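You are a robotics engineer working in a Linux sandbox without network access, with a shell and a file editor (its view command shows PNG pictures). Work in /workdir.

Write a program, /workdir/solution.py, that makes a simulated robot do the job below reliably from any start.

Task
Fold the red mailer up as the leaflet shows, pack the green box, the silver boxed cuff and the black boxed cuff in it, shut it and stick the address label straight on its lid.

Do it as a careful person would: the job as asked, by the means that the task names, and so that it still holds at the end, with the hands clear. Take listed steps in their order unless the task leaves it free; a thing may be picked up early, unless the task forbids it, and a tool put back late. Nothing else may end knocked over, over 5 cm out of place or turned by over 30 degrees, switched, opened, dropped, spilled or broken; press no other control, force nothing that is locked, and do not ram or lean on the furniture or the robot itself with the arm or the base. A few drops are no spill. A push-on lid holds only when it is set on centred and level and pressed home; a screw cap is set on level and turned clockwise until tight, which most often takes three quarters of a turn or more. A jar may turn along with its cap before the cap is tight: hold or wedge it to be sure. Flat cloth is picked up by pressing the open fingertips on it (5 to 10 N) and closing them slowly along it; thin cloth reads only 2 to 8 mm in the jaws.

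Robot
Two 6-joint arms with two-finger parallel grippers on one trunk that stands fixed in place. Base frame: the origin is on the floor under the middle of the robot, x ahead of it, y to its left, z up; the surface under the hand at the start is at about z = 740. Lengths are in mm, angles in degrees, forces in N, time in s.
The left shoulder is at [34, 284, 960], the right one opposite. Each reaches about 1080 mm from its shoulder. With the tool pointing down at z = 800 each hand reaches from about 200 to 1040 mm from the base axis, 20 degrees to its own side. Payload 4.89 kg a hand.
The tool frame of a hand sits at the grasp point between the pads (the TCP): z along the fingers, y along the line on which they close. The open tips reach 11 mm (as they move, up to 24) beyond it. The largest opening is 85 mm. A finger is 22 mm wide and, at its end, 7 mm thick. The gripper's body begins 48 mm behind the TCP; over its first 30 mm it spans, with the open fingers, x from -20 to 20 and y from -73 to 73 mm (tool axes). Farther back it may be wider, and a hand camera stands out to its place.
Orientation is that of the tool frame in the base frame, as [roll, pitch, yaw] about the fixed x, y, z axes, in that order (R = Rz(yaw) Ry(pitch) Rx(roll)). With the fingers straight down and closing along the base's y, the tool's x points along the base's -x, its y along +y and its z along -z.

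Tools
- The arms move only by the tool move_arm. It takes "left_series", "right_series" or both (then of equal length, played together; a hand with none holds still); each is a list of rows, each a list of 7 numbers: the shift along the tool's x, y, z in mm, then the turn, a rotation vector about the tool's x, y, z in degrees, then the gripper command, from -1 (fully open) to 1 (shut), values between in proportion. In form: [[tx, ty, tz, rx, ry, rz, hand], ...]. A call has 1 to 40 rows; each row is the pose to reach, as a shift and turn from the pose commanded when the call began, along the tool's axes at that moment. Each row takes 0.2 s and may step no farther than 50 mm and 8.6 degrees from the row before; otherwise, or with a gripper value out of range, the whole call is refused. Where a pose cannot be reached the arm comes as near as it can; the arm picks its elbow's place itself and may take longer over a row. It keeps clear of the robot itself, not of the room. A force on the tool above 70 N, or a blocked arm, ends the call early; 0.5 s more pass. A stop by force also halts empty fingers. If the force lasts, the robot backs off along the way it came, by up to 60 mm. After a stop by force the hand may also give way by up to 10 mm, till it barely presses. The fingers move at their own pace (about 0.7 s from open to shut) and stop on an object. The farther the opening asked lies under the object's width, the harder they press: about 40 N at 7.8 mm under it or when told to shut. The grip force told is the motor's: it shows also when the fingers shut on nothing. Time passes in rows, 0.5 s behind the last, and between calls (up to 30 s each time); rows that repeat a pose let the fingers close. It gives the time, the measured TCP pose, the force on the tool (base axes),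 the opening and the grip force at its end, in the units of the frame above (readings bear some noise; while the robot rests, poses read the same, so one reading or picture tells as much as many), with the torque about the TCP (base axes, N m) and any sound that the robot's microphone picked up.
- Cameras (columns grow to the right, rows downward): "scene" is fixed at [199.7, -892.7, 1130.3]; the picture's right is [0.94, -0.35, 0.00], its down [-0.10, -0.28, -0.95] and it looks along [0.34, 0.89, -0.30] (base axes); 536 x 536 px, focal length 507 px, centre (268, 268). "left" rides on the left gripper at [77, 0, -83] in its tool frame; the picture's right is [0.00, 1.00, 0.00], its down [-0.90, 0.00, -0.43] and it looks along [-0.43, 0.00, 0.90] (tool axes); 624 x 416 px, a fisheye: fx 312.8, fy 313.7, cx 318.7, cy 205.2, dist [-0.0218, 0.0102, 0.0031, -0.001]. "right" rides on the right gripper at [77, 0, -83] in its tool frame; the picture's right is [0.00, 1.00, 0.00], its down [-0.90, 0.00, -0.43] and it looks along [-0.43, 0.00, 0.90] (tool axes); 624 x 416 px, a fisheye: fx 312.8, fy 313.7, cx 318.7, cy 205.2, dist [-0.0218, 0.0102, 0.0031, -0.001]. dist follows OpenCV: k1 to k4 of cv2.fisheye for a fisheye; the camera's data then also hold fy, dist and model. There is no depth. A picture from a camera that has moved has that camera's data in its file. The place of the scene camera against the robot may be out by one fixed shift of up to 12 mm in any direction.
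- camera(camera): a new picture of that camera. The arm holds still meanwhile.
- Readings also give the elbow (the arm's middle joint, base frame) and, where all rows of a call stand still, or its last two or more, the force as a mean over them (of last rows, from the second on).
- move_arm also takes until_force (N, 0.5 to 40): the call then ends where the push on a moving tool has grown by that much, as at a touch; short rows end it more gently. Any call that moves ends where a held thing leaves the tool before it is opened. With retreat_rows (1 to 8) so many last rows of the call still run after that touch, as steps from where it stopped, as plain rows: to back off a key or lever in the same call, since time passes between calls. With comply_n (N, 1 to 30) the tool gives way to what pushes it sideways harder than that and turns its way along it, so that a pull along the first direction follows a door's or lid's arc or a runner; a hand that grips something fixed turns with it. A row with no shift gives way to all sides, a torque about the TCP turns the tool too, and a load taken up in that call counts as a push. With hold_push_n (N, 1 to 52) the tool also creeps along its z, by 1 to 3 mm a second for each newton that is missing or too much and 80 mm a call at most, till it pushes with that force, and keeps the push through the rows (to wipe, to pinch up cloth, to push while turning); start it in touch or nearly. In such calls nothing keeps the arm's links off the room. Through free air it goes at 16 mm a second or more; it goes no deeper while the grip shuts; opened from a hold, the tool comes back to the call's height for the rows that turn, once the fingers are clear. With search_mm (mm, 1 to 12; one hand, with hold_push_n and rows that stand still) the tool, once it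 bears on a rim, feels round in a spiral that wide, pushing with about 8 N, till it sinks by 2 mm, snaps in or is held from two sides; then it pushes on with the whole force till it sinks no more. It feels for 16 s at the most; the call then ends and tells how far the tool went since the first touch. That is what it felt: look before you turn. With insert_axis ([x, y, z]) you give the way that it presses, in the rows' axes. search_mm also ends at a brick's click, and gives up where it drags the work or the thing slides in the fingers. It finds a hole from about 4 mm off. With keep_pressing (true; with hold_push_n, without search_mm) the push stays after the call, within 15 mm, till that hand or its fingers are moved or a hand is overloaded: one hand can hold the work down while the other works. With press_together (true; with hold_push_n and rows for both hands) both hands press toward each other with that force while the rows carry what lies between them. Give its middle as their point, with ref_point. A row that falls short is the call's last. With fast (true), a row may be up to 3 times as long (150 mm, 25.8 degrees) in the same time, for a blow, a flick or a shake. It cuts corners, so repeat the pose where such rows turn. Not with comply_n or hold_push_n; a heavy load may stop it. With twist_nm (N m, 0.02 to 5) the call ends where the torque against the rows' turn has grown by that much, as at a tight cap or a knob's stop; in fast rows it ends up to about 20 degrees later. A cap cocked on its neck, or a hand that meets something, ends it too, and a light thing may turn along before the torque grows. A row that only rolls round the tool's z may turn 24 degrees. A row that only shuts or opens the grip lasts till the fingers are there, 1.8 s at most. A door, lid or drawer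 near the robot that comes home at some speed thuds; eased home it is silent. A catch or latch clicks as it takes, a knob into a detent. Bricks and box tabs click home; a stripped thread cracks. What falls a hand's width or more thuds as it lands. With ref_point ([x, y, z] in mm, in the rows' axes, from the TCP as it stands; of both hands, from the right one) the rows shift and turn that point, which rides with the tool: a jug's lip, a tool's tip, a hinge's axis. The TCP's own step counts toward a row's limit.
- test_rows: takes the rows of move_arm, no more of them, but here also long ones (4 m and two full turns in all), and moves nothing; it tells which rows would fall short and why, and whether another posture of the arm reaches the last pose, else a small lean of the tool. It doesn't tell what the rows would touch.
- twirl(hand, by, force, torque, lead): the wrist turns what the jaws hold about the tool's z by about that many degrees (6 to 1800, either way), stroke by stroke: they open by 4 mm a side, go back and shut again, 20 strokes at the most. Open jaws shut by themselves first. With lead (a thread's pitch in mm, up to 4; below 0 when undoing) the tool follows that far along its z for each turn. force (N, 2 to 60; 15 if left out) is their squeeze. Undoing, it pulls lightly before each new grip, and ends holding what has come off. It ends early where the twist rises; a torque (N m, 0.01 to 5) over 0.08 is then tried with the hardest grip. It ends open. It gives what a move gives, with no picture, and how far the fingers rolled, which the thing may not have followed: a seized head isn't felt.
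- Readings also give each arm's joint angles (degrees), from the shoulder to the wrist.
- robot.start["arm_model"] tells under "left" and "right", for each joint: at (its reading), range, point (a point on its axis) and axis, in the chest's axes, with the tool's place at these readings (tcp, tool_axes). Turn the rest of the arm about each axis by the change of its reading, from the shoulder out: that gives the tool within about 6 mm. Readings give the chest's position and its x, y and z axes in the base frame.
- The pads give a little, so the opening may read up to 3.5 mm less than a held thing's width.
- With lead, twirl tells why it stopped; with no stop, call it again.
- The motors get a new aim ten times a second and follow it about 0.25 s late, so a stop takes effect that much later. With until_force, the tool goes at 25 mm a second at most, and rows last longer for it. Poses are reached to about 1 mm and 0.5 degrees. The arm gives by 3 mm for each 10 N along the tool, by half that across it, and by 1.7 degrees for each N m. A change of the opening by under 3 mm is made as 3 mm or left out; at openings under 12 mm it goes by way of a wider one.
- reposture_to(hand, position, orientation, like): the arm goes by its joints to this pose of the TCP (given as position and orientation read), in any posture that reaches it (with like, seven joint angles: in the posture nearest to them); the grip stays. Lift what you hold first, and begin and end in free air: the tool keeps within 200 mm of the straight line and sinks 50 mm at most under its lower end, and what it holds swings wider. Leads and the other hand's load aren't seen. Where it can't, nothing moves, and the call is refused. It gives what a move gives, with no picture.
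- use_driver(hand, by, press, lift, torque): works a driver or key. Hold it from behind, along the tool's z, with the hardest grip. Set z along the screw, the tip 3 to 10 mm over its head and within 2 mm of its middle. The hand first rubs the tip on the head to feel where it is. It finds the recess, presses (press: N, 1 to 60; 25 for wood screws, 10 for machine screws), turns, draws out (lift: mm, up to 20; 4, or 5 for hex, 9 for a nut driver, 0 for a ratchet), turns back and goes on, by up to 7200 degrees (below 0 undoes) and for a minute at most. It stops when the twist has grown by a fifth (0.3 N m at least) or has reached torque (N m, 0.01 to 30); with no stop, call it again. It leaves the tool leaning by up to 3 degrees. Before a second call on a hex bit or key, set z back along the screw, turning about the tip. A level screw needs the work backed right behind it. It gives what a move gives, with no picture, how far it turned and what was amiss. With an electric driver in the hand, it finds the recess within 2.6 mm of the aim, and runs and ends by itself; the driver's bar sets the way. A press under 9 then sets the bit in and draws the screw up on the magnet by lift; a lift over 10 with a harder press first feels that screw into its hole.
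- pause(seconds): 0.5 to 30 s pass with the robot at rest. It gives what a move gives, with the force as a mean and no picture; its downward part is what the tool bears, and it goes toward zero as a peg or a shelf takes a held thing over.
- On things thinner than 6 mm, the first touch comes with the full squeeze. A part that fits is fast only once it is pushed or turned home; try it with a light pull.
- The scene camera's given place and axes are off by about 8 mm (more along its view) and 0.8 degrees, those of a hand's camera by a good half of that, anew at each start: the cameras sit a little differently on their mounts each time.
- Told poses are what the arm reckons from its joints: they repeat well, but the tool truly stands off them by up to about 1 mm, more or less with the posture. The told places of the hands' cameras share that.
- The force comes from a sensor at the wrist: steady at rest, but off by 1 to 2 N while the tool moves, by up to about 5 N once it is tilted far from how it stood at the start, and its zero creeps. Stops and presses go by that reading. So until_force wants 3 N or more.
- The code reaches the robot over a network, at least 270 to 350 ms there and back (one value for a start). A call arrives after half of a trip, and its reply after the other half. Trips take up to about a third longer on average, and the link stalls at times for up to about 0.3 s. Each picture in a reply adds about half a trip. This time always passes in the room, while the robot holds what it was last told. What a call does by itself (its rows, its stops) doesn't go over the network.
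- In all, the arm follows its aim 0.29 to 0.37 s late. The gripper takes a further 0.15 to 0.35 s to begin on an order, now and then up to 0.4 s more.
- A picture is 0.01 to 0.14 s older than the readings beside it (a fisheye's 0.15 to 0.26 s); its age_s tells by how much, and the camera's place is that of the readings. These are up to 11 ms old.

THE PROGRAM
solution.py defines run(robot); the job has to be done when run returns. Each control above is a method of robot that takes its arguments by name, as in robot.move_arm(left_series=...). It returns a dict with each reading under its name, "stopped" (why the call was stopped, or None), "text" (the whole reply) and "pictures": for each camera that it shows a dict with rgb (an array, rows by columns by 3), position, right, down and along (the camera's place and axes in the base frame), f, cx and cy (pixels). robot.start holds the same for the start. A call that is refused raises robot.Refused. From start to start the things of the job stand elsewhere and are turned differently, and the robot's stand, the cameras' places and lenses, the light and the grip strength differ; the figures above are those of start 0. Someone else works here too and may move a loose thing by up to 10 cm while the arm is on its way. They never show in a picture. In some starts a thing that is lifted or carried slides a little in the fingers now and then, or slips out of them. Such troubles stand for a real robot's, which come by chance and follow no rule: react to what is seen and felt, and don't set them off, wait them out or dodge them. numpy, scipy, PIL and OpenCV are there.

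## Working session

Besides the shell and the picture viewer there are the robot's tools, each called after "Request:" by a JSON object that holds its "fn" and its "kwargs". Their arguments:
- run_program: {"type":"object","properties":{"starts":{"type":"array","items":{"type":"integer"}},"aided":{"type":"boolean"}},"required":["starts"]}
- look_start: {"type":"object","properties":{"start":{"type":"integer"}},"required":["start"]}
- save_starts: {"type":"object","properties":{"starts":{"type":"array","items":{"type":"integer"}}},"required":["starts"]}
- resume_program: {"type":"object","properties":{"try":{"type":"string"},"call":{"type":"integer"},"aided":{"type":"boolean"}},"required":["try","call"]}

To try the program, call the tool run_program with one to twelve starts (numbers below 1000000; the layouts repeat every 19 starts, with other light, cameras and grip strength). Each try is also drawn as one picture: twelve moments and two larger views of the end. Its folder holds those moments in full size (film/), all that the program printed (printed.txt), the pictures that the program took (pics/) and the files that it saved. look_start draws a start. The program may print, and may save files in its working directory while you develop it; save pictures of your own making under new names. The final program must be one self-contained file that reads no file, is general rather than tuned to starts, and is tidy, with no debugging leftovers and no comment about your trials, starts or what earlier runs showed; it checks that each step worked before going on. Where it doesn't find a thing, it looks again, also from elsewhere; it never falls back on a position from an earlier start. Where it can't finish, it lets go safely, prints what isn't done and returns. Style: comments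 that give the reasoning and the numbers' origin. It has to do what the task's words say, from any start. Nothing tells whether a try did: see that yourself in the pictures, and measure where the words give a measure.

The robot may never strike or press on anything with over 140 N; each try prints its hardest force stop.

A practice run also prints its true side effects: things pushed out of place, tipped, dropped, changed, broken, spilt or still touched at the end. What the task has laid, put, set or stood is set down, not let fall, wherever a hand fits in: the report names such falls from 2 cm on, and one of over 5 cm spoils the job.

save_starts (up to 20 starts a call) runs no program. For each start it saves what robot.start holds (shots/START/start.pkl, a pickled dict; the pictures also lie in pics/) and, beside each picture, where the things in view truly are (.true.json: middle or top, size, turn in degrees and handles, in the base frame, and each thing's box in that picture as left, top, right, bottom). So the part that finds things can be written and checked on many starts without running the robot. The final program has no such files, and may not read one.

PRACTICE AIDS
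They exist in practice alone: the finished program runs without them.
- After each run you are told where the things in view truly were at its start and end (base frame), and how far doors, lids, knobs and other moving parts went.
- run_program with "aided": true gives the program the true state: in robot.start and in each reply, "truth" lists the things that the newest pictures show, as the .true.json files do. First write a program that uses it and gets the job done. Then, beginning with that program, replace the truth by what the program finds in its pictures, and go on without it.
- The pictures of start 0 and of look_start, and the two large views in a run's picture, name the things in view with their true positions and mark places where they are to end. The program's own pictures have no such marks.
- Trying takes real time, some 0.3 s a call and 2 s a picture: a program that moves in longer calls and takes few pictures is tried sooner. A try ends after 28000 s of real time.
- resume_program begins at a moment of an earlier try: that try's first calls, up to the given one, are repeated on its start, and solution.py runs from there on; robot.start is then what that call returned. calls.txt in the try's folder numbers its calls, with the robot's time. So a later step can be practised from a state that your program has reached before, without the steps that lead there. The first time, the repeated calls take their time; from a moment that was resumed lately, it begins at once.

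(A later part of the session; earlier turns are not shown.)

```bash
cd /workdir && cat dev/job.py
```

```text
HAND={1:'left',-1:'right'}; XC,YC=500,-170; XR=0
def cs(a): return np.cos(np.radians(a)),np.sin(np.radians(a))
def unit(v): v=np.array(v,float); return v/np.linalg.norm(v)
class Job(Arms):
    def __init__(s,robot):
        super().__init__(robot); s.hook=None; s.cams=('scene',)
    def look(s,tag='',cams=None):
        T=s.show(tag,cams or s.cams); m=T.get('red mailer')
        if m and m['tilt']<3: s.o=V(*m['centre'][:2],740); s.M=rot(Z,m['yaw']+90)
        if s.hook: s.hook(tag)
        s.T=T; return T
    def log(s,tag,cams=None):
        s.show(tag,cams or (s.cams if tag[0].isupper() else ('scene',)))
        if s.hook: s.hook(tag)
    def tip(s,p,R,g=0,off=(0,0)):
        """waypoint that puts the point off (tool x, y) of the fingertips' plane at p; p, R in the mailer frame"""
        R=s.M@R; return (s.o+s.M@V(*p)-R@V(*off,tipz(g)),R,g)
    def where(s,h,off=(0,0)):
        p,R=s.pose(h); return s.M.T@(p+R@V(*off,tipz(min(85,s.last[h+'_finger_gap'])))-s.o)
    def run(s,h,ws,**kw): return s.play(**{h:ws},**kw)
    def rise(s,h,z=150):
        p,R=s.cmd[h]; s.go(h,V(p[0],p[1],max(p[2],740+z)))
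    def hold(s,h,x,y,R,n=20,high=120):
        low=7*abs(R[2,1])+11*abs(R[2,0])
        s.run(h,[s.tip((x,y,high),R),s.tip((x,y,14+low),R)])
        s.run(h,[s.tip((x,y,-6),R)],until_force=5)
        s.run(h,[(None,)]*6,hold_push_n=n,keep_pressing=True,insert_axis=[float(v) for v in (s.M@R).T@-Z])
    def press(s,h,n,axis=-Z,rows=6,**kw):
        """creep along axis (mailer frame) till the push is n"""
        return s.run(h,[(None,)]*rows,hold_push_n=n,insert_axis=[float(v) for v in s.cmd[h][1].T@s.M@unit(axis)],**kw)
    def rub(s,h,E,u,r,cam=-X,pre=4,top=45,n=3,shrink=1.5,g=78):
        R0=frame(-Z,u)
        if R0[:,0]@cam<0: R0=frame(-Z,-u)
        sg=np.sign(u@R0[:,1]); off=(0,-sg*g/2)
        at=lambda d,z,t=3.5,g=g:s.tip(E+u*d+Z*z,rot(np.cross(Z,u),-t)@R0,g,(0,-sg*g/2))
        for k in range(3):
            s.run(h,[at(-8,120 if k==0 else 60),at(-8,8)]); F1=s.force(h); s.run(h,[at(-8,-6)],until_force=3); z0=s.where(h,off)[2]+.3
            s.run(h,[at(-6,z0+.8),at(-3,z0)]); d=-3; F0=s.force(h)
            while -(s.force(h)-F0)@s.M@u<pre+1.5*k and d<12: d+=1; s.run(h,[at(d,z0)])
            note('   rub z0',round(z0,1),'d',d,s.where(h,off),s.force(h))
            s.run(h,[at(d+r-(r-shrink*j/n)*cs(top*j/n)[0],z0+(r-shrink*j/n)*cs(top*j/n)[1]) for j in range(1,n+1)])
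            F=-(s.force(h)-F1)@s.M@u; s.log('rubbed')
            if F>2: break
            print('rub again',F)
        s.run(h,[at(-8,r*.6,12),at(-10,20,30),at(-4,7,40)])
        return at
    def back_wall(s):
        s.play(left=[s.tip((200,120,200),DOWN)],right=[s.tip((200,-150,200),DOWN,78)])
        s.hold('left',226,20,lean(0,10))
        at=s.rub('right',V(226,-168,0),Y,66)
        s.rise('left',60); s.hold('left',-44,20,lean(-20,10,-30),30,60); along=68
        def wing(a,b,w,g=0,psi=35,out=0):
            rb,n=V(cs(b)[0],0,cs(b)[1]),V(-cs(b)[1],0,cs(b)[0]); c,sn=cs(w); d=-Y*c+n*sn
            z=-(d*cs(psi)[0]+rb*cs(psi)[1]); p=V(66.5+79*cs(a)[0],-102,1.5+79*cs(a)[1])+along*rb+39*d-z*out
            return s.o+s.M@p,s.M@frame(z,Y*sn+n*c),g
        s.run('right',[at(14,7,40),at(24,10,30),wing(0,0,75,78,15,-4),wing(0,0,78,50,35),wing(0,0,80,16)]); s.run('right',[(None,None,0),(None,)])
        s.run('right',[wing(*k) for k in ((15,15,76),(30,30,68),(45,44,56),(60,58,42),(75,68,27),(90,78,12),(103,83,5),(115,88,0))])
        s.run('right',[wing(*k) for k in ((135,96,-8),(150,100,-15),(163,100,-15))]); s.log('163')
        s.press('right',33,V(-.2,0,-1),10); s.log('over')
        along+=(s.pose('right')[0]-wing(163,100,-15)[0])[2]; note('along',along)
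        s.run('right',[wing(*k) for k in ((160,100,-15),(145,98,-12),(130,92,-8),(110,80,0),(90,63,0))])
        s.run('left',[s.tip((-50,25,60),lean(-20,10,-30)),s.tip((-30,120,200),DOWN)]); s.log('free')
        s.o=V(s.o[0],YC,740); s.run('right',[wing(90,63,0)],step=25)
        s.o=V(max(XC,s.o[0]+10),YC,740); s.M=np.eye(3); s.run('right',[wing(90,63,0)],step=25,turn=4)
        s.run('right',[wing(90,63,0,50),(None,),wing(90,63,0,50,out=70)]); s.look('Back wall')
    def front_wall(s):
        s.rise('right',190); s.rise('left',150)
        s.play(left=[s.tip((-100,140,150),DOWN,78)],right=[s.tip((-20,-230,190),DOWN),s.tip((-105,-30,130),lean(0,-10))])
        s.hold('right',-105,-20,lean(0,-10))
        at=s.rub('left',V(-100,170,0),-Y,60)
        s.rise('right',60); s.hold('right',36,-45,lean(-8,-6),35,60)
        def ear(a,w,g=0,psi=40,out=0):
            rb,n=V(-cs(a)[0],0,cs(a)[1]),V(cs(a)[1],0,cs(a)[0]); c,sn=cs(w); d=Y*c+n*sn
            z=-(d*cs(psi)[0]+rb*cs(psi)[1]); p=V(-66.5,110,1.5)+52*rb+39*d-z*out
            return s.o+s.M@p,s.M@frame(z,Y*sn-n*c),g
        s.run('left',[at(14,7,40),at(24,10,30),ear(0,75,78,15,-2),ear(0,78,50),ear(0,80,16)]); s.run('left',[(None,None,0),(None,)]); s.log('pinched')
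        s.run('left',[ear(*k) for k in ((15,78),(30,72),(45,62),(60,50),(75,35),(88,20),(98,6),(98,6))]); s.log('raised')
        s.run('left',[ear(*k) for k in ((88,-8),(80,-22),(80,-22),(68,-5))]); s.run('left',[ear(68,-5,50),(None,),ear(68,-5,50,out=70)]); s.log('rests')
        def push(a,r=64):
            c,sn=cs(a); R=lean(-np.interp(a,[120,170],[42,25]),np.interp(a,[90,150],[0,15]),-90)
            return s.tip((-66.5-r*c-1.5*sn,60,1.5+r*sn-1.5*c),R,0,(0,7))
        s.run('left',[s.tip((-150,200,130),lean(-20,20)),s.tip((-180,120,100),lean(-35,10,-70)),push(25,120),push(25,70)]+[push(a,62) for a in (38,50,65,80,95,110,125,140,150,160)]); s.log('160')
        s.press('left',35,V(.1,0,-1),8); s.log('over')
        s.run('left',[push(a) for a in (155,140,125,110,95,80)]+[push(70,110)]); s.look('Front wall')
    def ear(s,sd,e,top=170,z=24,r=47):
        """sd side, e=-1 front +1 back"""
        h=HAND[sd]; inn=V(-e,0,0); H=V(e*66.5,sd*110,1.5)
        def at(a,zz=z,rr=r):
            c,sn=cs(a); d=V(0,sd,0)*c+inn*sn; nrm=V(0,sd,0)*sn-inn*c
            if e>0: R=lean(*V(np.interp(a,[-20,40,130,170],[12,0,-10,-11]),sd*np.interp(a,[0,45,90,130,170],[53,46,36,24,10])))
            else: R=lean(*V(np.interp(a,[0,50,130,170],[-14,0,10,11]),sd*np.interp(a,[-20,50,90,130,170],[0,34,36,24,10])))
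            R=rot(Z,sd*e*np.clip(a,-45,0))@R; n=R.T@nrm
            p=H+d*rr+nrm*(1.5+11*abs(n[0])+7*abs(n[1])); p[2]=zz
            return s.tip(p,R)
        s.run(h,([at(-10,110,150),at(-45,40,130),at(-62,z,70)] if e>0 else [at(-20,110,100),at(-64,100,52)])+[at(-62,z,52)]); s.log('in')
        s.run(h,[at(a) for a in np.arange(-50,91,10)],step=30); s.log('90')
        s.run(h,[at(a) for a in np.arange(100,top+1,10)],step=30); s.log('ear max')
        s.run(h,[at(150),at(130),at(105),at(80),at(70,z,55),at(70,110,90)]); s.log('ear rest')
    def hold_floor(s,sd):
        """the hand of the far side holds the floor while side sd is worked"""
        h,o=HAND[sd],HAND[-sd]; R=lean(0,-sd*8,sd*90)
        s.rise(h,150); s.rise(o,150)
        s.play(**{h:[s.tip((-20,sd*230,150),DOWN)],o:[s.tip((-5,-sd*75,130),R)]})
        s.hold(o,0,-sd*55,R,30)
    def ears(s,sd):
        s.hold_floor(sd); s.ear(sd,1); s.ear(sd,-1)
    def true_walls(s,sd):
        h=HAND[sd]; R=lean(-12,sd*10)
        f=lambda x,z:s.tip((x,sd*75,z),R,0,(-11,0))
        s.run(h,[f(-100,120),f(-100,45),f(-72,45),f(-63,45),f(-63,45),f(-72,45),f(-100,45),f(-100,120)]); s.log('front')
        T=s.look('front'); bw,l=T['back wall']['now'],T.get('lid',{'now':-28})['now']
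        def top(bw,l,dx=11,dz=-18): return s.tip((66.5+79*cs(bw)[0]+201.5*cs(bw+l)[0]+dx,sd*65,1.5+79*cs(bw)[1]+201.5*cs(bw+l)[1]+dz),DOWN)
        s.run(h,[s.tip((-60,sd*200,200),DOWN),s.tip((40,sd*200,300),DOWN),top(bw,l,30,80),top(bw,l,30)])
        s.run(h,[top(*k) for k in np.linspace((bw,l),(92,-18),6)]+[top(92,-4),top(92,-4)],step=20); s.log('pushed')
        s.run(h,[top(92,-18,14),top(92,-18,14,50),s.tip((40,sd*200,330),DOWN)]); s.log('back')
    def two(s,sd,yo,zo,tilt,g):
        return s.tip((XR,sd*yo,zo),lean(0,sd*tilt),g,(0,sd*g/2))
    def upper(s,sd,y,z,tilt,g):
        return s.tip((XR,sd*y,z),lean(0,sd*tilt),g,(0,-sd*(g/2+3.5)))
    def side(s,sd):
        h=HAND[sd]; log=s.log
        at=s.rub(h,V(XR,sd*277,0),-sd*Y,80,top=40)
        s.run(h,[at(14,7,40),at(26,18,40)]); log('under')
        P=lambda a,r,t,g=78:at(164-r*cs(a)[0],r*cs(a)[1],t,g)
        s.run(h,[P(20,135,40),P(35,130,40),P(50,125,35),P(65,122,35),P(80,120,35),P(95,118,35),P(106,113,35,45)]); log('over')
        s.run(h,[P(95,118,35,45),P(85,122,35),P(65,130,35),P(50,150,35),P(45,190,40)]); log('free')
        u=lambda a,r,t,g=66:s.upper(sd,113+r*cs(a)[0],r*cs(a)[1],t,g)
        s.run(h,[u(40,165,45),u(45,125,45),u(60,118,45),u(75,116,45)]); log('75')
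        s.run(h,[u(90,115,45),u(105,113,45)]); log('105')
        s.run(h,[s.two(sd,117,60,42,64)]); log('two')
    def roll(s,sd):
        h=HAND[sd]; two=lambda *a:s.two(sd,*a); log=s.log
        s.run(h,[two(116,z,t,g) for t,g,z in ((25,58,62),(12,52,58),(4,46,52),(0,38,46),(0,38,46),(0,24,40),(0,24,40),(0,24,30))]); log('rolled')
        s.latch(sd)
    def latch(s,sd):
        h=HAND[sd]; log=s.log
        at=lambda y,g,pitch=0:s.tip((XR,sd*y,29),lean(pitch,0),g)
        for y,g in ((106.5,19),(109,14),(110,0)):
            s.run(h,[at(y,g)]); s.run(h,[at(y,g,p) for p in (5,-5,5,-5,0)]); log(f'g{g}')
        s.run(h,[(None,None,40)]*2); log('open')
        s.run(h,[s.tip((XR,sd*109,18),DOWN,40)])
        r=s.press(h,45,rows=8); print('click' in r['text']); log('pressed')
        s.rise(h,130)
    def things(s,name,cams):
        L=[]
        for c in cams:
            for t in s.shot(c):
                if t['name']==name and not any(np.hypot(*(V(*t['centre'][:2])-k[0]))<5 for k in L): L.append((V(*t['centre'][:2]),t['yaw']))
        return L
    def pick(s,h,name,c,width,top,z):
        """z: height of the fingertips while gripping"""
        g=min(85,width+24)
        for k in range(6):
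            c,yaw=min(s.things(name,(h,)),key=lambda k:np.linalg.norm(k[0]-c))
            R=lean(yaw=(yaw+90)%180-90); at=lambda z:(V(*c,740+z+tipz(width)),R,g)
            if np.linalg.norm(s.cmd[h][0]-at(top+15)[0])>3:
                if k: s.rise(h,top+70)
                s.run(h,[(V(*c,s.cmd[h][0][2]),R,g),at(top+15)],step=25); continue
            if s.run(h,[at(z)],until_force=4)['stopped']: continue
            s.run(h,[(None,None,width-6)]*2); note('   grip',s.last[h+'_finger_gap'],s.last[h+'_finger_force']); return
        raise RuntimeError('no grip')
    def put(s,h,c,R,z,high=130):
        s.go(h,V(*c,s.cmd[h][0][2]),R); s.go(h,V(*c,740+z+6))
        s.go(h,V(*c,740+z-8),until_force=4); note('   put',s.pose(h)[0])
        s.run(h,[(None,None,s.gap[h]+18)]*2); s.rise(h,z+high)
    def survey(s):
        s.look('start',('scene','left','right'))
        for yaw,yl,yr,z,lx in ((0,190,-190,250,0),(-90,100,-230,220,0),(90,230,-100,220,0),(0,150,-150,200,-25)):
            s.play(left=[s.tip((70,yl,z),lean(lx,0,yaw),85)],right=[s.tip((70,yr,z),lean(lx,0,yaw),85)]); s.log('survey',('scene','left','right'))
    def park(s):
        s.play(left=[(V(480,330,1020),DOWN,85)],right=[(V(540,-290,1020),DOWN,85)]); s.tag='cuffs'; s.shot('left')
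        L=sorted(s.things('boxed cuff',('scene','right')),key=lambda k:k[0][1]); s.parked=[V(690,-630),V(540,-630)]
        for (c,yaw),to in zip(L,s.parked):
            s.go('right',V(*c,930)); s.pick('right','boxed cuff',c,58,68,40); s.rise('right',150); s.tag='carry'; s.shot('right'); s.put('right',to,DOWN,40+tipz(58))
    def pack(s):
        s.rise('right',170); s.rise('left',170)
        s.play(left=[(V(420,350,1000),DOWN,85)],right=[(V(520,-480,960),DOWN,85)]); s.tag='green'
        (c,yaw),=s.things('green box',('left',)); s.go('left',V(*c,900))
        s.pick('left','green box',c,40,22,4); s.rise('left',170); s.tag='carry'; s.shot('left')
        s.go('left',s.o+s.M@V(0,150,170),s.M@DOWN); s.look('green')
        s.put('left',(s.o+s.M@V(12,0,0))[:2],s.M@DOWN,7+tipz(40),150); s.look('green in')
        s.go('left',V(420,150,980))
        for y,p in zip((54,-54),(V(690,-630),V(540,-630))):
            s.go('right',V(*p,960),DOWN,85); s.pick('right','boxed cuff',p,58,68,40); s.rise('right',170)
            s.go('right',s.o+s.M@V(5,-230,170)); s.look('cuff')
            s.put('right',(s.o+s.M@V(11,y,0))[:2],s.M@DOWN,43+tipz(58),110); s.look('cuff in')
            s.go('right',s.o+s.M@V(-10,-230,171))
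        s.go('right',s.o+s.M@V(-10,-50,300)); s.look('Packed')
    def close(s):
        s.hold_lid(1); s.look('held'); s.go('left',None,None,0); s.wing(1); s.free_lid(1); s.go('right',V(520,-420,1060),DOWN,0); s.look('free')
        s.hold_lid(-1); s.look('held'); s.wing(-1)
        R=lean(-5,-30); s.run('right',[s.tip((-45,-170,140),R),s.tip((-40,-113,100),R,0,(0,-7))]); s.run('right',[s.tip((-40,-110,70),R,0,(0,-7))],until_force=4)
        s.run('right',[(None,)]*6,hold_push_n=20,keep_pressing=True,insert_axis=[float(v) for v in (s.M@R).T@-Z]); s.log('wall held')
        s.tuck(); s.run('right',[s.tip((-45,-150,130),R),s.tip((-45,-300,240),DOWN)]); s.look('tucked'); s.shut()
        s.go('left',s.o+V(0,0,260),DOWN); T=s.look('Closed')
    def box(s,cams=('scene','right')):
        T=s.truth(cams); l=T['lid']; a=l['axis']; s.M=rot(Z,np.degrees(np.arctan2(a[0],-a[1]))); s.o=V(*l['centre'][:2],740)
    def label(s):
        h='left'; s.go(h,V(540,330,1020),DOWN,24); s.tag='feeder'; t=s.truth((h,))['address label']
        c,Q=V(*t['centre'][:2],740),rot(Z,t['yaw']+90); SG=np.sign(lean(0,0,-90)[:,1]@X); B=10
        def at(x,z,g=0,b=55):
            R=Q@lean(-b,0,-90); return c+Q@V(x,-39,z)-R@V(0,-SG*g/2,tipz(g)),R,g
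        arc=lambda b,r=11,g=0,up=0:at(-16.7-r*cs(90-b)[0],75+r*cs(90-b)[1]+up,g,b)
        s.run(h,[at(-60,220,24,0),at(-87,110,24)]); t=s.truth((h,))['address label']; c,Q=V(*t['centre'][:2],740),rot(Z,t['yaw']+90)
        s.run(h,[at(-87,110,24),at(-72,68,24)]); s.truth((h,)); s.run(h,[at(-40,68,24)],step=10)
        s.run(h,[arc(55,21,20),arc(40,16,16),arc(30,11,16)],step=5); s.run(h,[arc(30),(None,)])
        s.run(h,[arc(B)],step=3,turn=4); s.run(h,[arc(B,up=35)],step=2); s.run(h,[at(0,150,0,B)],step=5); s.run(h,[at(0,200,0,20),at(-27.7,200,0,60)],step=15); s.log('peeled')
        s.run('right',[s.tip((33,-64,215),lean(0,0,90),0)]); s.tag='box'; s.box()
        c,Q=s.o+s.M@V(0,-24,0),s.M; top=81.5; b=55
        lay=lambda a,g=0,r=15:at(50-66.7*cs(a)[0]-r*cs(90-b)[0],top+66.7*cs(a)[1]+r*cs(90-b)[1],g,b)
        s.run(h,[at(-60,200,0,b),at(-40,170,0,b)],step=30,turn=5); s.run(h,[lay(a) for a in (50,40,30,20,8)],step=5)
        for k in range(3):
            s.tag='servo'; t=s.truth(('right',))['address label']; D=s.M@rot(Z,-90-t['yaw']); m=V(*t['centre'][:2],740)
            c=s.o+s.M@V(0,-24,0)+D@(c-m); Q=D@Q; s.run(h,[lay(8)],step=3,turn=3)
        RR=lean(0,0,90)
        def dab(x,y,**kw):
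            s.run('right',[s.tip((x,y-24,s.where('right')[2].clip(95)),RR),s.tip((x,y-24,90),RR)]); s.run('right',[s.tip((x,y-24,70),RR)],until_force=3,step=2); s.press('right',10,rows=8,**kw)
        dab(33,0,keep_pressing=True)
        s.run(h,[lay(4)]); s.run(h,[lay(4,16),(None,)]); s.run(h,[at(-62,top+12,16),at(-100,top+45,16)],step=5); s.log('let go'); s.run(h,[at(-100,top+150,16,40)]); s.go(h,V(480,200,1020),DOWN)
        for x,y in ((0,0),(33,33),(33,-33),(0,-33),(0,33),(-33,33),(-33,0),(-33,-33)):
            s.go('right',s.pose('right')[0]+Z*14); dab(x,y)
        s.rise('right',260); T=s.look('Labelled'); print(T['address label'],T['lid'])
    def all(s):
        s.cams=('scene','left','right'); s.survey(); s.park(); s.look('parked')
        s.back_wall(); s.front_wall(); s.ears(1); s.ears(-1); s.log('Ears'); s.true_walls(-1); s.log('True')
        for sd in (-1,1): s.hold_floor(sd); s.look('held'); s.side(sd); s.roll(sd); s.look('Side')
        s.pack(); s.close(); s.label()
    def lidpt(s,th,a,y=0,d=0):
        c,sn=cs(th); return V(66.5-a*sn-d*c,y,80.5+a*c-d*sn)
    def on_tuck(s,sd,th,ph,g=0,a=32,out=0):
        o=HAND[-sd]; psi=12 if sd>0 else 35; Q=rot(Y,-th-ph); R=Q@lean(0,-sd*psi,90)
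        p=s.lidpt(th,129.5,0 if sd>0 else 5)+Q@Z*a-R[:,2]*out
        return s.tip(p,R)[:2]+(g,)
    def hold_lid(s,sd,n=20):
        """the hand of the far side pinches the tuck flap from above while the wing of side sd is folded"""
        o=HAND[-sd]; th=s.T['lid']['now']+s.T['back wall']['now']-90; at=lambda *a,**k:s.on_tuck(sd,*a,**k)
        s.rise(o,330); s.run(o,[at(th,0,85,out=80),at(th,0,85)]); s.run(o,[(None,None,20)]); s.run(o,[(None,None,0),(None,)])
        s.run(o,[at(0,0)],step=10)
        s.run(o,[(None,)]*6,hold_push_n=n,keep_pressing=True,insert_axis=[float(v) for v in s.cmd[o][1].T@-Z])
    def free_lid(s,sd):
        o=HAND[-sd]; s.go(o,s.pose(o)[0]+Z); s.run(o,[(None,None,60),(None,)]); s.run(o,[s.on_tuck(sd,0,0,60,out=90)])
    def wing(s,sd,top=170,start=-45):
        h=HAND[sd]; H=s.lidpt(0,65,sd*102)
        def at(a,r=50,up=0):
            c,sn=cs(a); d=V(-sn,sd*c,0); nrm=V(c,sd*sn,0)
            R=lean(np.interp(a,[-40,0,90,180],[25,14,0,-15]),sd*50); n=R.T@nrm
            return s.tip(H+d*r+nrm*(1.5+11*abs(n[0])+7*abs(n[1]))+Z*up,R)
        if start<0: s.rise(h,240); s.run(h,[at(0,160,100),at(start,110),at(start,55)])
        s.run(h,[at(a) for a in np.linspace(start,top,int((top-start)/12)+2)[1:]]+[(None,)],step=30); s.log('max')
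        s.run(h,[at(a) for a in (150,125,100,80,60)]+[at(35,100,40)],step=30); s.log('rest')
    def tuck(s,top=112):
        at=lambda *a,**k:s.on_tuck(-1,*a,**k)
        p,R=s.cmd['left']; note('   crept',s.pose('left')[0]-at(0,0)[0]); s.go('left',s.pose('left')[0]+Z)
        s.run('left',[(None,None,18)]); s.run('left',[at(0,0,18)]); s.run('left',[(None,None,0),(None,)])
        s.run('left',[at(-10,0),at(-18,10)]+[at(-20,a) for a in np.linspace(20,top,10)]); s.log('tuck max')
        s.run('left',[at(-18,90),at(-15,75),at(-12,58)]); s.run('left',[(None,None,50),(None,)]); s.log('open')
        s.run('left',[at(-12,58,50,out=90)]); s.look('Tuck rest')
    def vee(s,th,ph,D=40,tilt=None,y=0):
        """open jaws astride the corner between lid and tuck flap; fingertips D below the corner"""
        al=(180-ph)/2; R=rot(Y,al-th)@lean(0,0,-90); g=2*(D*np.tan(np.radians(al))+1.5/cs(al)[0])
        return s.tip(s.lidpt(th,129.5,y)+R[:,2]*D,R,g)
    def shut(s):
        h='left'; th=s.T['lid']['now']+s.T['back wall']['now']-90
        def front(th,ph,a,tilt,g=85):
            Q=rot(Y,-th-ph); return s.tip(s.lidpt(th,129.5)+Q@V(1.5,0,a),lean(tilt,0,-90),g,(0,SG*g/2))
        def rear(th,a,tilt,g=85): return s.tip(s.lidpt(th,a,0,-1.5),lean(tilt,0,-90),g,(0,-SG*g/2))
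        SG=np.sign(lean(0,0,-90)[:,1]@-X)
        s.rise(h,330); s.run(h,[(None,s.M@DOWN,85),s.tip((20,0,340),lean(0,0,-90),85)])
        s.run(h,[front(th,30,75,0),front(th,55,52,0)]); s.log('above')
        s.run(h,[front(th+5,75,50,5),front(0,90,48,15),front(5,105,48,22)]); s.log('v105')
        s.run(h,[s.vee(10,110),s.vee(15,115)]); s.log('vee')
        s.run(h,[s.vee(t,116) for t in (20,25,30,35,40)]); s.log('v40')
        s.run(h,[s.vee(t,116) for t in (45,50,55,58,61,63)]); s.log('v63')
        s.run(h,[rear(65,84,-28,62),rear(68,88,-20,75),rear(72,95,-10),rear(80,100,0),rear(88,100,0),rear(92,100,0),(None,)]); s.log('down')
        s.run(h,[rear(88,100,0),rear(80,100,0),rear(70,100,0)]); s.rise(h,200); s.look('shut')
```

```bash
cd /workdir && cat tmp/t.py; cat dev/rep.py; cat dev/kin.py; tail -5 tmp/log.txt; cat tmp/e.py; cat dev/cam.py
```

```text
exec(open('/workdir/dev/rep.py').read())
import os; os.chdir('/workdir/tmp')
S,J=load('ears',dict(az=-70,el=15,at=(60,0,150),fov=700)); J.tag=''; J.cams=('scene',)
J.log('A'); J.true_walls(-1); J.log('B')
for R in (lean(20,-30,50),lean(-112,10,-100),lean(0,0,170)): print(leaning(R))
import sys,time,traceback,atexit; sys.path.insert(0,'/workdir/dev')
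exec(open('/workdir/dev/lib.py').read()+open('/workdir/dev/job.py').read())
from sim import Sim
def setup(view=None,layout=0,imp=2,pre={},**kw):
    S=Sim(layout,**{'things':False,'kk':1.8,**kw}); S.m.opt.impratio=imp; S.preset(**pre); J=Job(S); J.look()
    def hook(t):
        if view is not None: S.snap(t,**view)
        c=[c for c in S.contacts() if not c[0].endswith('/floor') or 'pad' not in c[0]]
        if c: print('      ',c)
        if S.notes: top(S,4)
    J.hook=hook
    if view is not None: atexit.register(lambda:(S.film and S.sheet(),top(S)))
    return S,J

def top(S,n=6):
    print('   notes',sorted(S.notes.items(),key=lambda k:-k[1])[:n]); S.notes={}
def save(S,J,n):
    pickle.dump((S,{k:v for k,v in J.__dict__.items() if k not in('hook','r')}),open(f'/workdir/tmp/{n}.pkl','wb'))
def load(n,view=None):
    S,D=pickle.load(open(f'/workdir/tmp/{n}.pkl','rb')); S.film=[]; S.notes={}; J=Job(S); J.__dict__.update(D)
    def hook(t):
        if view is not None: S.snap(t,**view)
        c=[c for c in S.contacts() if not c[0].endswith('/floor') or 'pad' not in c[0]]
        if c: print('      ',c[:4])
        if S.notes: top(S,4)
    J.hook=hook
    if view is not None: atexit.register(lambda:(S.film and S.sheet(),top(S)))
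    return S,J
import numpy as np
from scipy.spatial.transform import Rotation as Rot
class Kin:
    """FK/IK of one arm from start['arm_model'] (mm, degrees)."""
    def __init__(s,start,h):
        m=start['arm_model'][h]; k=[0,1,3,4,5,6]
        C=np.array(start['chest axes']).T; c=np.array(start['chest position'])
        s.at=np.array(m['at'])[k]; s.range=np.array(m['range'])[k]
        s.pt=np.array(m['point'])[k]@C.T+c; s.ax=np.array(m['axis'])[k]@C.T; s.ax/=np.linalg.norm(s.ax,axis=1)[:,None]
        s.tcp=C@m['tcp']+c; s.R=C@np.array(m['tool_axes']).T
    def fk(s,q):
        R=np.eye(3); t=np.zeros(3); P=[]; A=[]
        Rs=Rot.from_rotvec(s.ax*np.radians(q-s.at)[:,None]).as_matrix()
        for p,a,Ri in zip(s.pt,s.ax,Rs):
            P.append(R@p+t); A.append(R@a); t=t+R@(p-Ri@p); R=R@Ri
        return R@s.tcp+t,R@s.R,np.array(P),np.array(A)
    def ik(s,p,R,q):
        q=np.array(q,float)
        for _ in range(40):
            p0,R0,P,A=s.fk(q); e=np.r_[p-p0,200*Rot.from_matrix(R@R0.T).as_rotvec()]
            if np.abs(e).max()<.05: break
            J=np.vstack([np.cross(A,p0-P).T,200*A.T])
            d=np.degrees(J.T@np.linalg.solve(J@J.T+4*np.eye(6),e)); d*=min(1,15/np.abs(d).max())
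            q=np.clip(q+d,*s.range.T)
        return q,np.abs(e).max()
    def capsules(s,q):
        p,R,P,A=s.fk(q); u=(P[1]-P[0]); u/=np.linalg.norm(u); z=R[:,2]
        C=P[5]-z*100; v=C-P[4]; v/=np.linalg.norm(v); w=P[4]-P[3]; w/=np.linalg.norm(w)
        return [(P[1],P[2]+u*131,55),(P[2]+u*131,P[2],58),(P[2],P[3],40),(P[3]-w*20,P[4],42),(P[4]-v*20,C,42),(C-z*15,C+z*75,42)]
  t=75.4 left n=2 err=[ 0.  -0.  -0.2] F=[0.  0.  0.1] gap=85.0/0   
Shut 75.42399999999608 | ([544.5, -162.1, 741.6], -91.3, 0) bw=91 fw=89 lbe=90 lfe=90 liw=90 llw=92 low=90 lwt=90 l=90 rbe=90 rfe=90 riw=90 rlw=92 row=90 rwt=90 tf=90 | F [0.  0.  0.1] [ 0. -0.  0.]
A 74.05199999998953 | ([499.6, -169.6, 741.6], -91.0, 0) bw=91 fw=90 lbe=91 lfe=91 l=-20 rbe=92 rfe=93 rlw=4 row=2 | F [-0.6  0.3 30. ] [-0. -0.  0.]
  t=77.8 right n=16 err=[ 0.  -0.3 -9.4] F=[-0.  -0.   0.1] gap=0.0/40   

def run(robot,J=None):
    J=Job(robot)
    try: J.all()
    except Exception as e:
        import traceback; print(repr(e),[f.name+':'+str(f.lineno) for f in traceback.extract_tb(e.__traceback__)][1:-1]); J.log('Fail')
import numpy as np, cv2, json
def load(f):
    c=json.load(open(f[:-4]+'.json')); c={k:(np.array(v,float) if isinstance(v,list) else v) for k,v in c.items()}
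    c['rgb']=cv2.imread(f)[:,:,::-1].copy(); return c
def project(c,P):
    d=np.asarray(P,float)-c['position']; x=d@c['right']; y=d@c['down']; z=d@c['along']
    if c.get('model')=='fisheye':
        r=np.hypot(x,y)+1e-9; t=np.arctan2(r,z); k=c['dist']; t2=t*t
        td=t*(1+t2*(k[0]+t2*(k[1]+t2*(k[2]+t2*k[3]))))
        return np.stack([c['cx']+c['f']*td*x/r,c['cy']+c['fy']*td*y/r],-1)
    return np.stack([c['cx']+c['f']*x/z,c['cy']+c['f']*y/z],-1)
def ray(c,uv):
    uv=np.asarray(uv,float); x=(uv[...,0]-c['cx'])/c['f']; y=(uv[...,1]-c['cy'])/c.get('fy',c['f'])
    if c.get('model')=='fisheye':
        td=np.hypot(x,y)+1e-9; t=td.copy(); k=c['dist']
        for _ in range(8):
            t2=t*t; t=td/(1+t2*(k[0]+t2*(k[1]+t2*(k[2]+t2*k[3]))))
        x,y,z=x/td*np.sin(t),y/td*np.sin(t),np.cos(t)
    else: z=np.ones_like(x)
    return x[...,None]*c['right']+y[...,None]*c['down']+z[...,None]*c['along']
def onz(c,uv,z):
    d=ray(c,uv); return c['position']+d*((z-c['position'][2])/d[...,2])[...,None]
def rectify(c,o,ex,ey,xr,yr,res):
    xs=np.arange(xr[0],xr[1],res); ys=np.arange(yr[0],yr[1],res)
    P=np.array(o,float)+xs[None,:,None]*np.array(ex,float)+ys[:,None,None]*np.array(ey,float)
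    uv=project(c,P).astype(np.float32)
    return cv2.remap(c['rgb'],uv[...,0],uv[...,1],cv2.INTER_CUBIC)
```

```bash
cd /workdir && cat dev/lib.py dev/job.py tmp/e.py > solution.py
```

```text
(no output)
```

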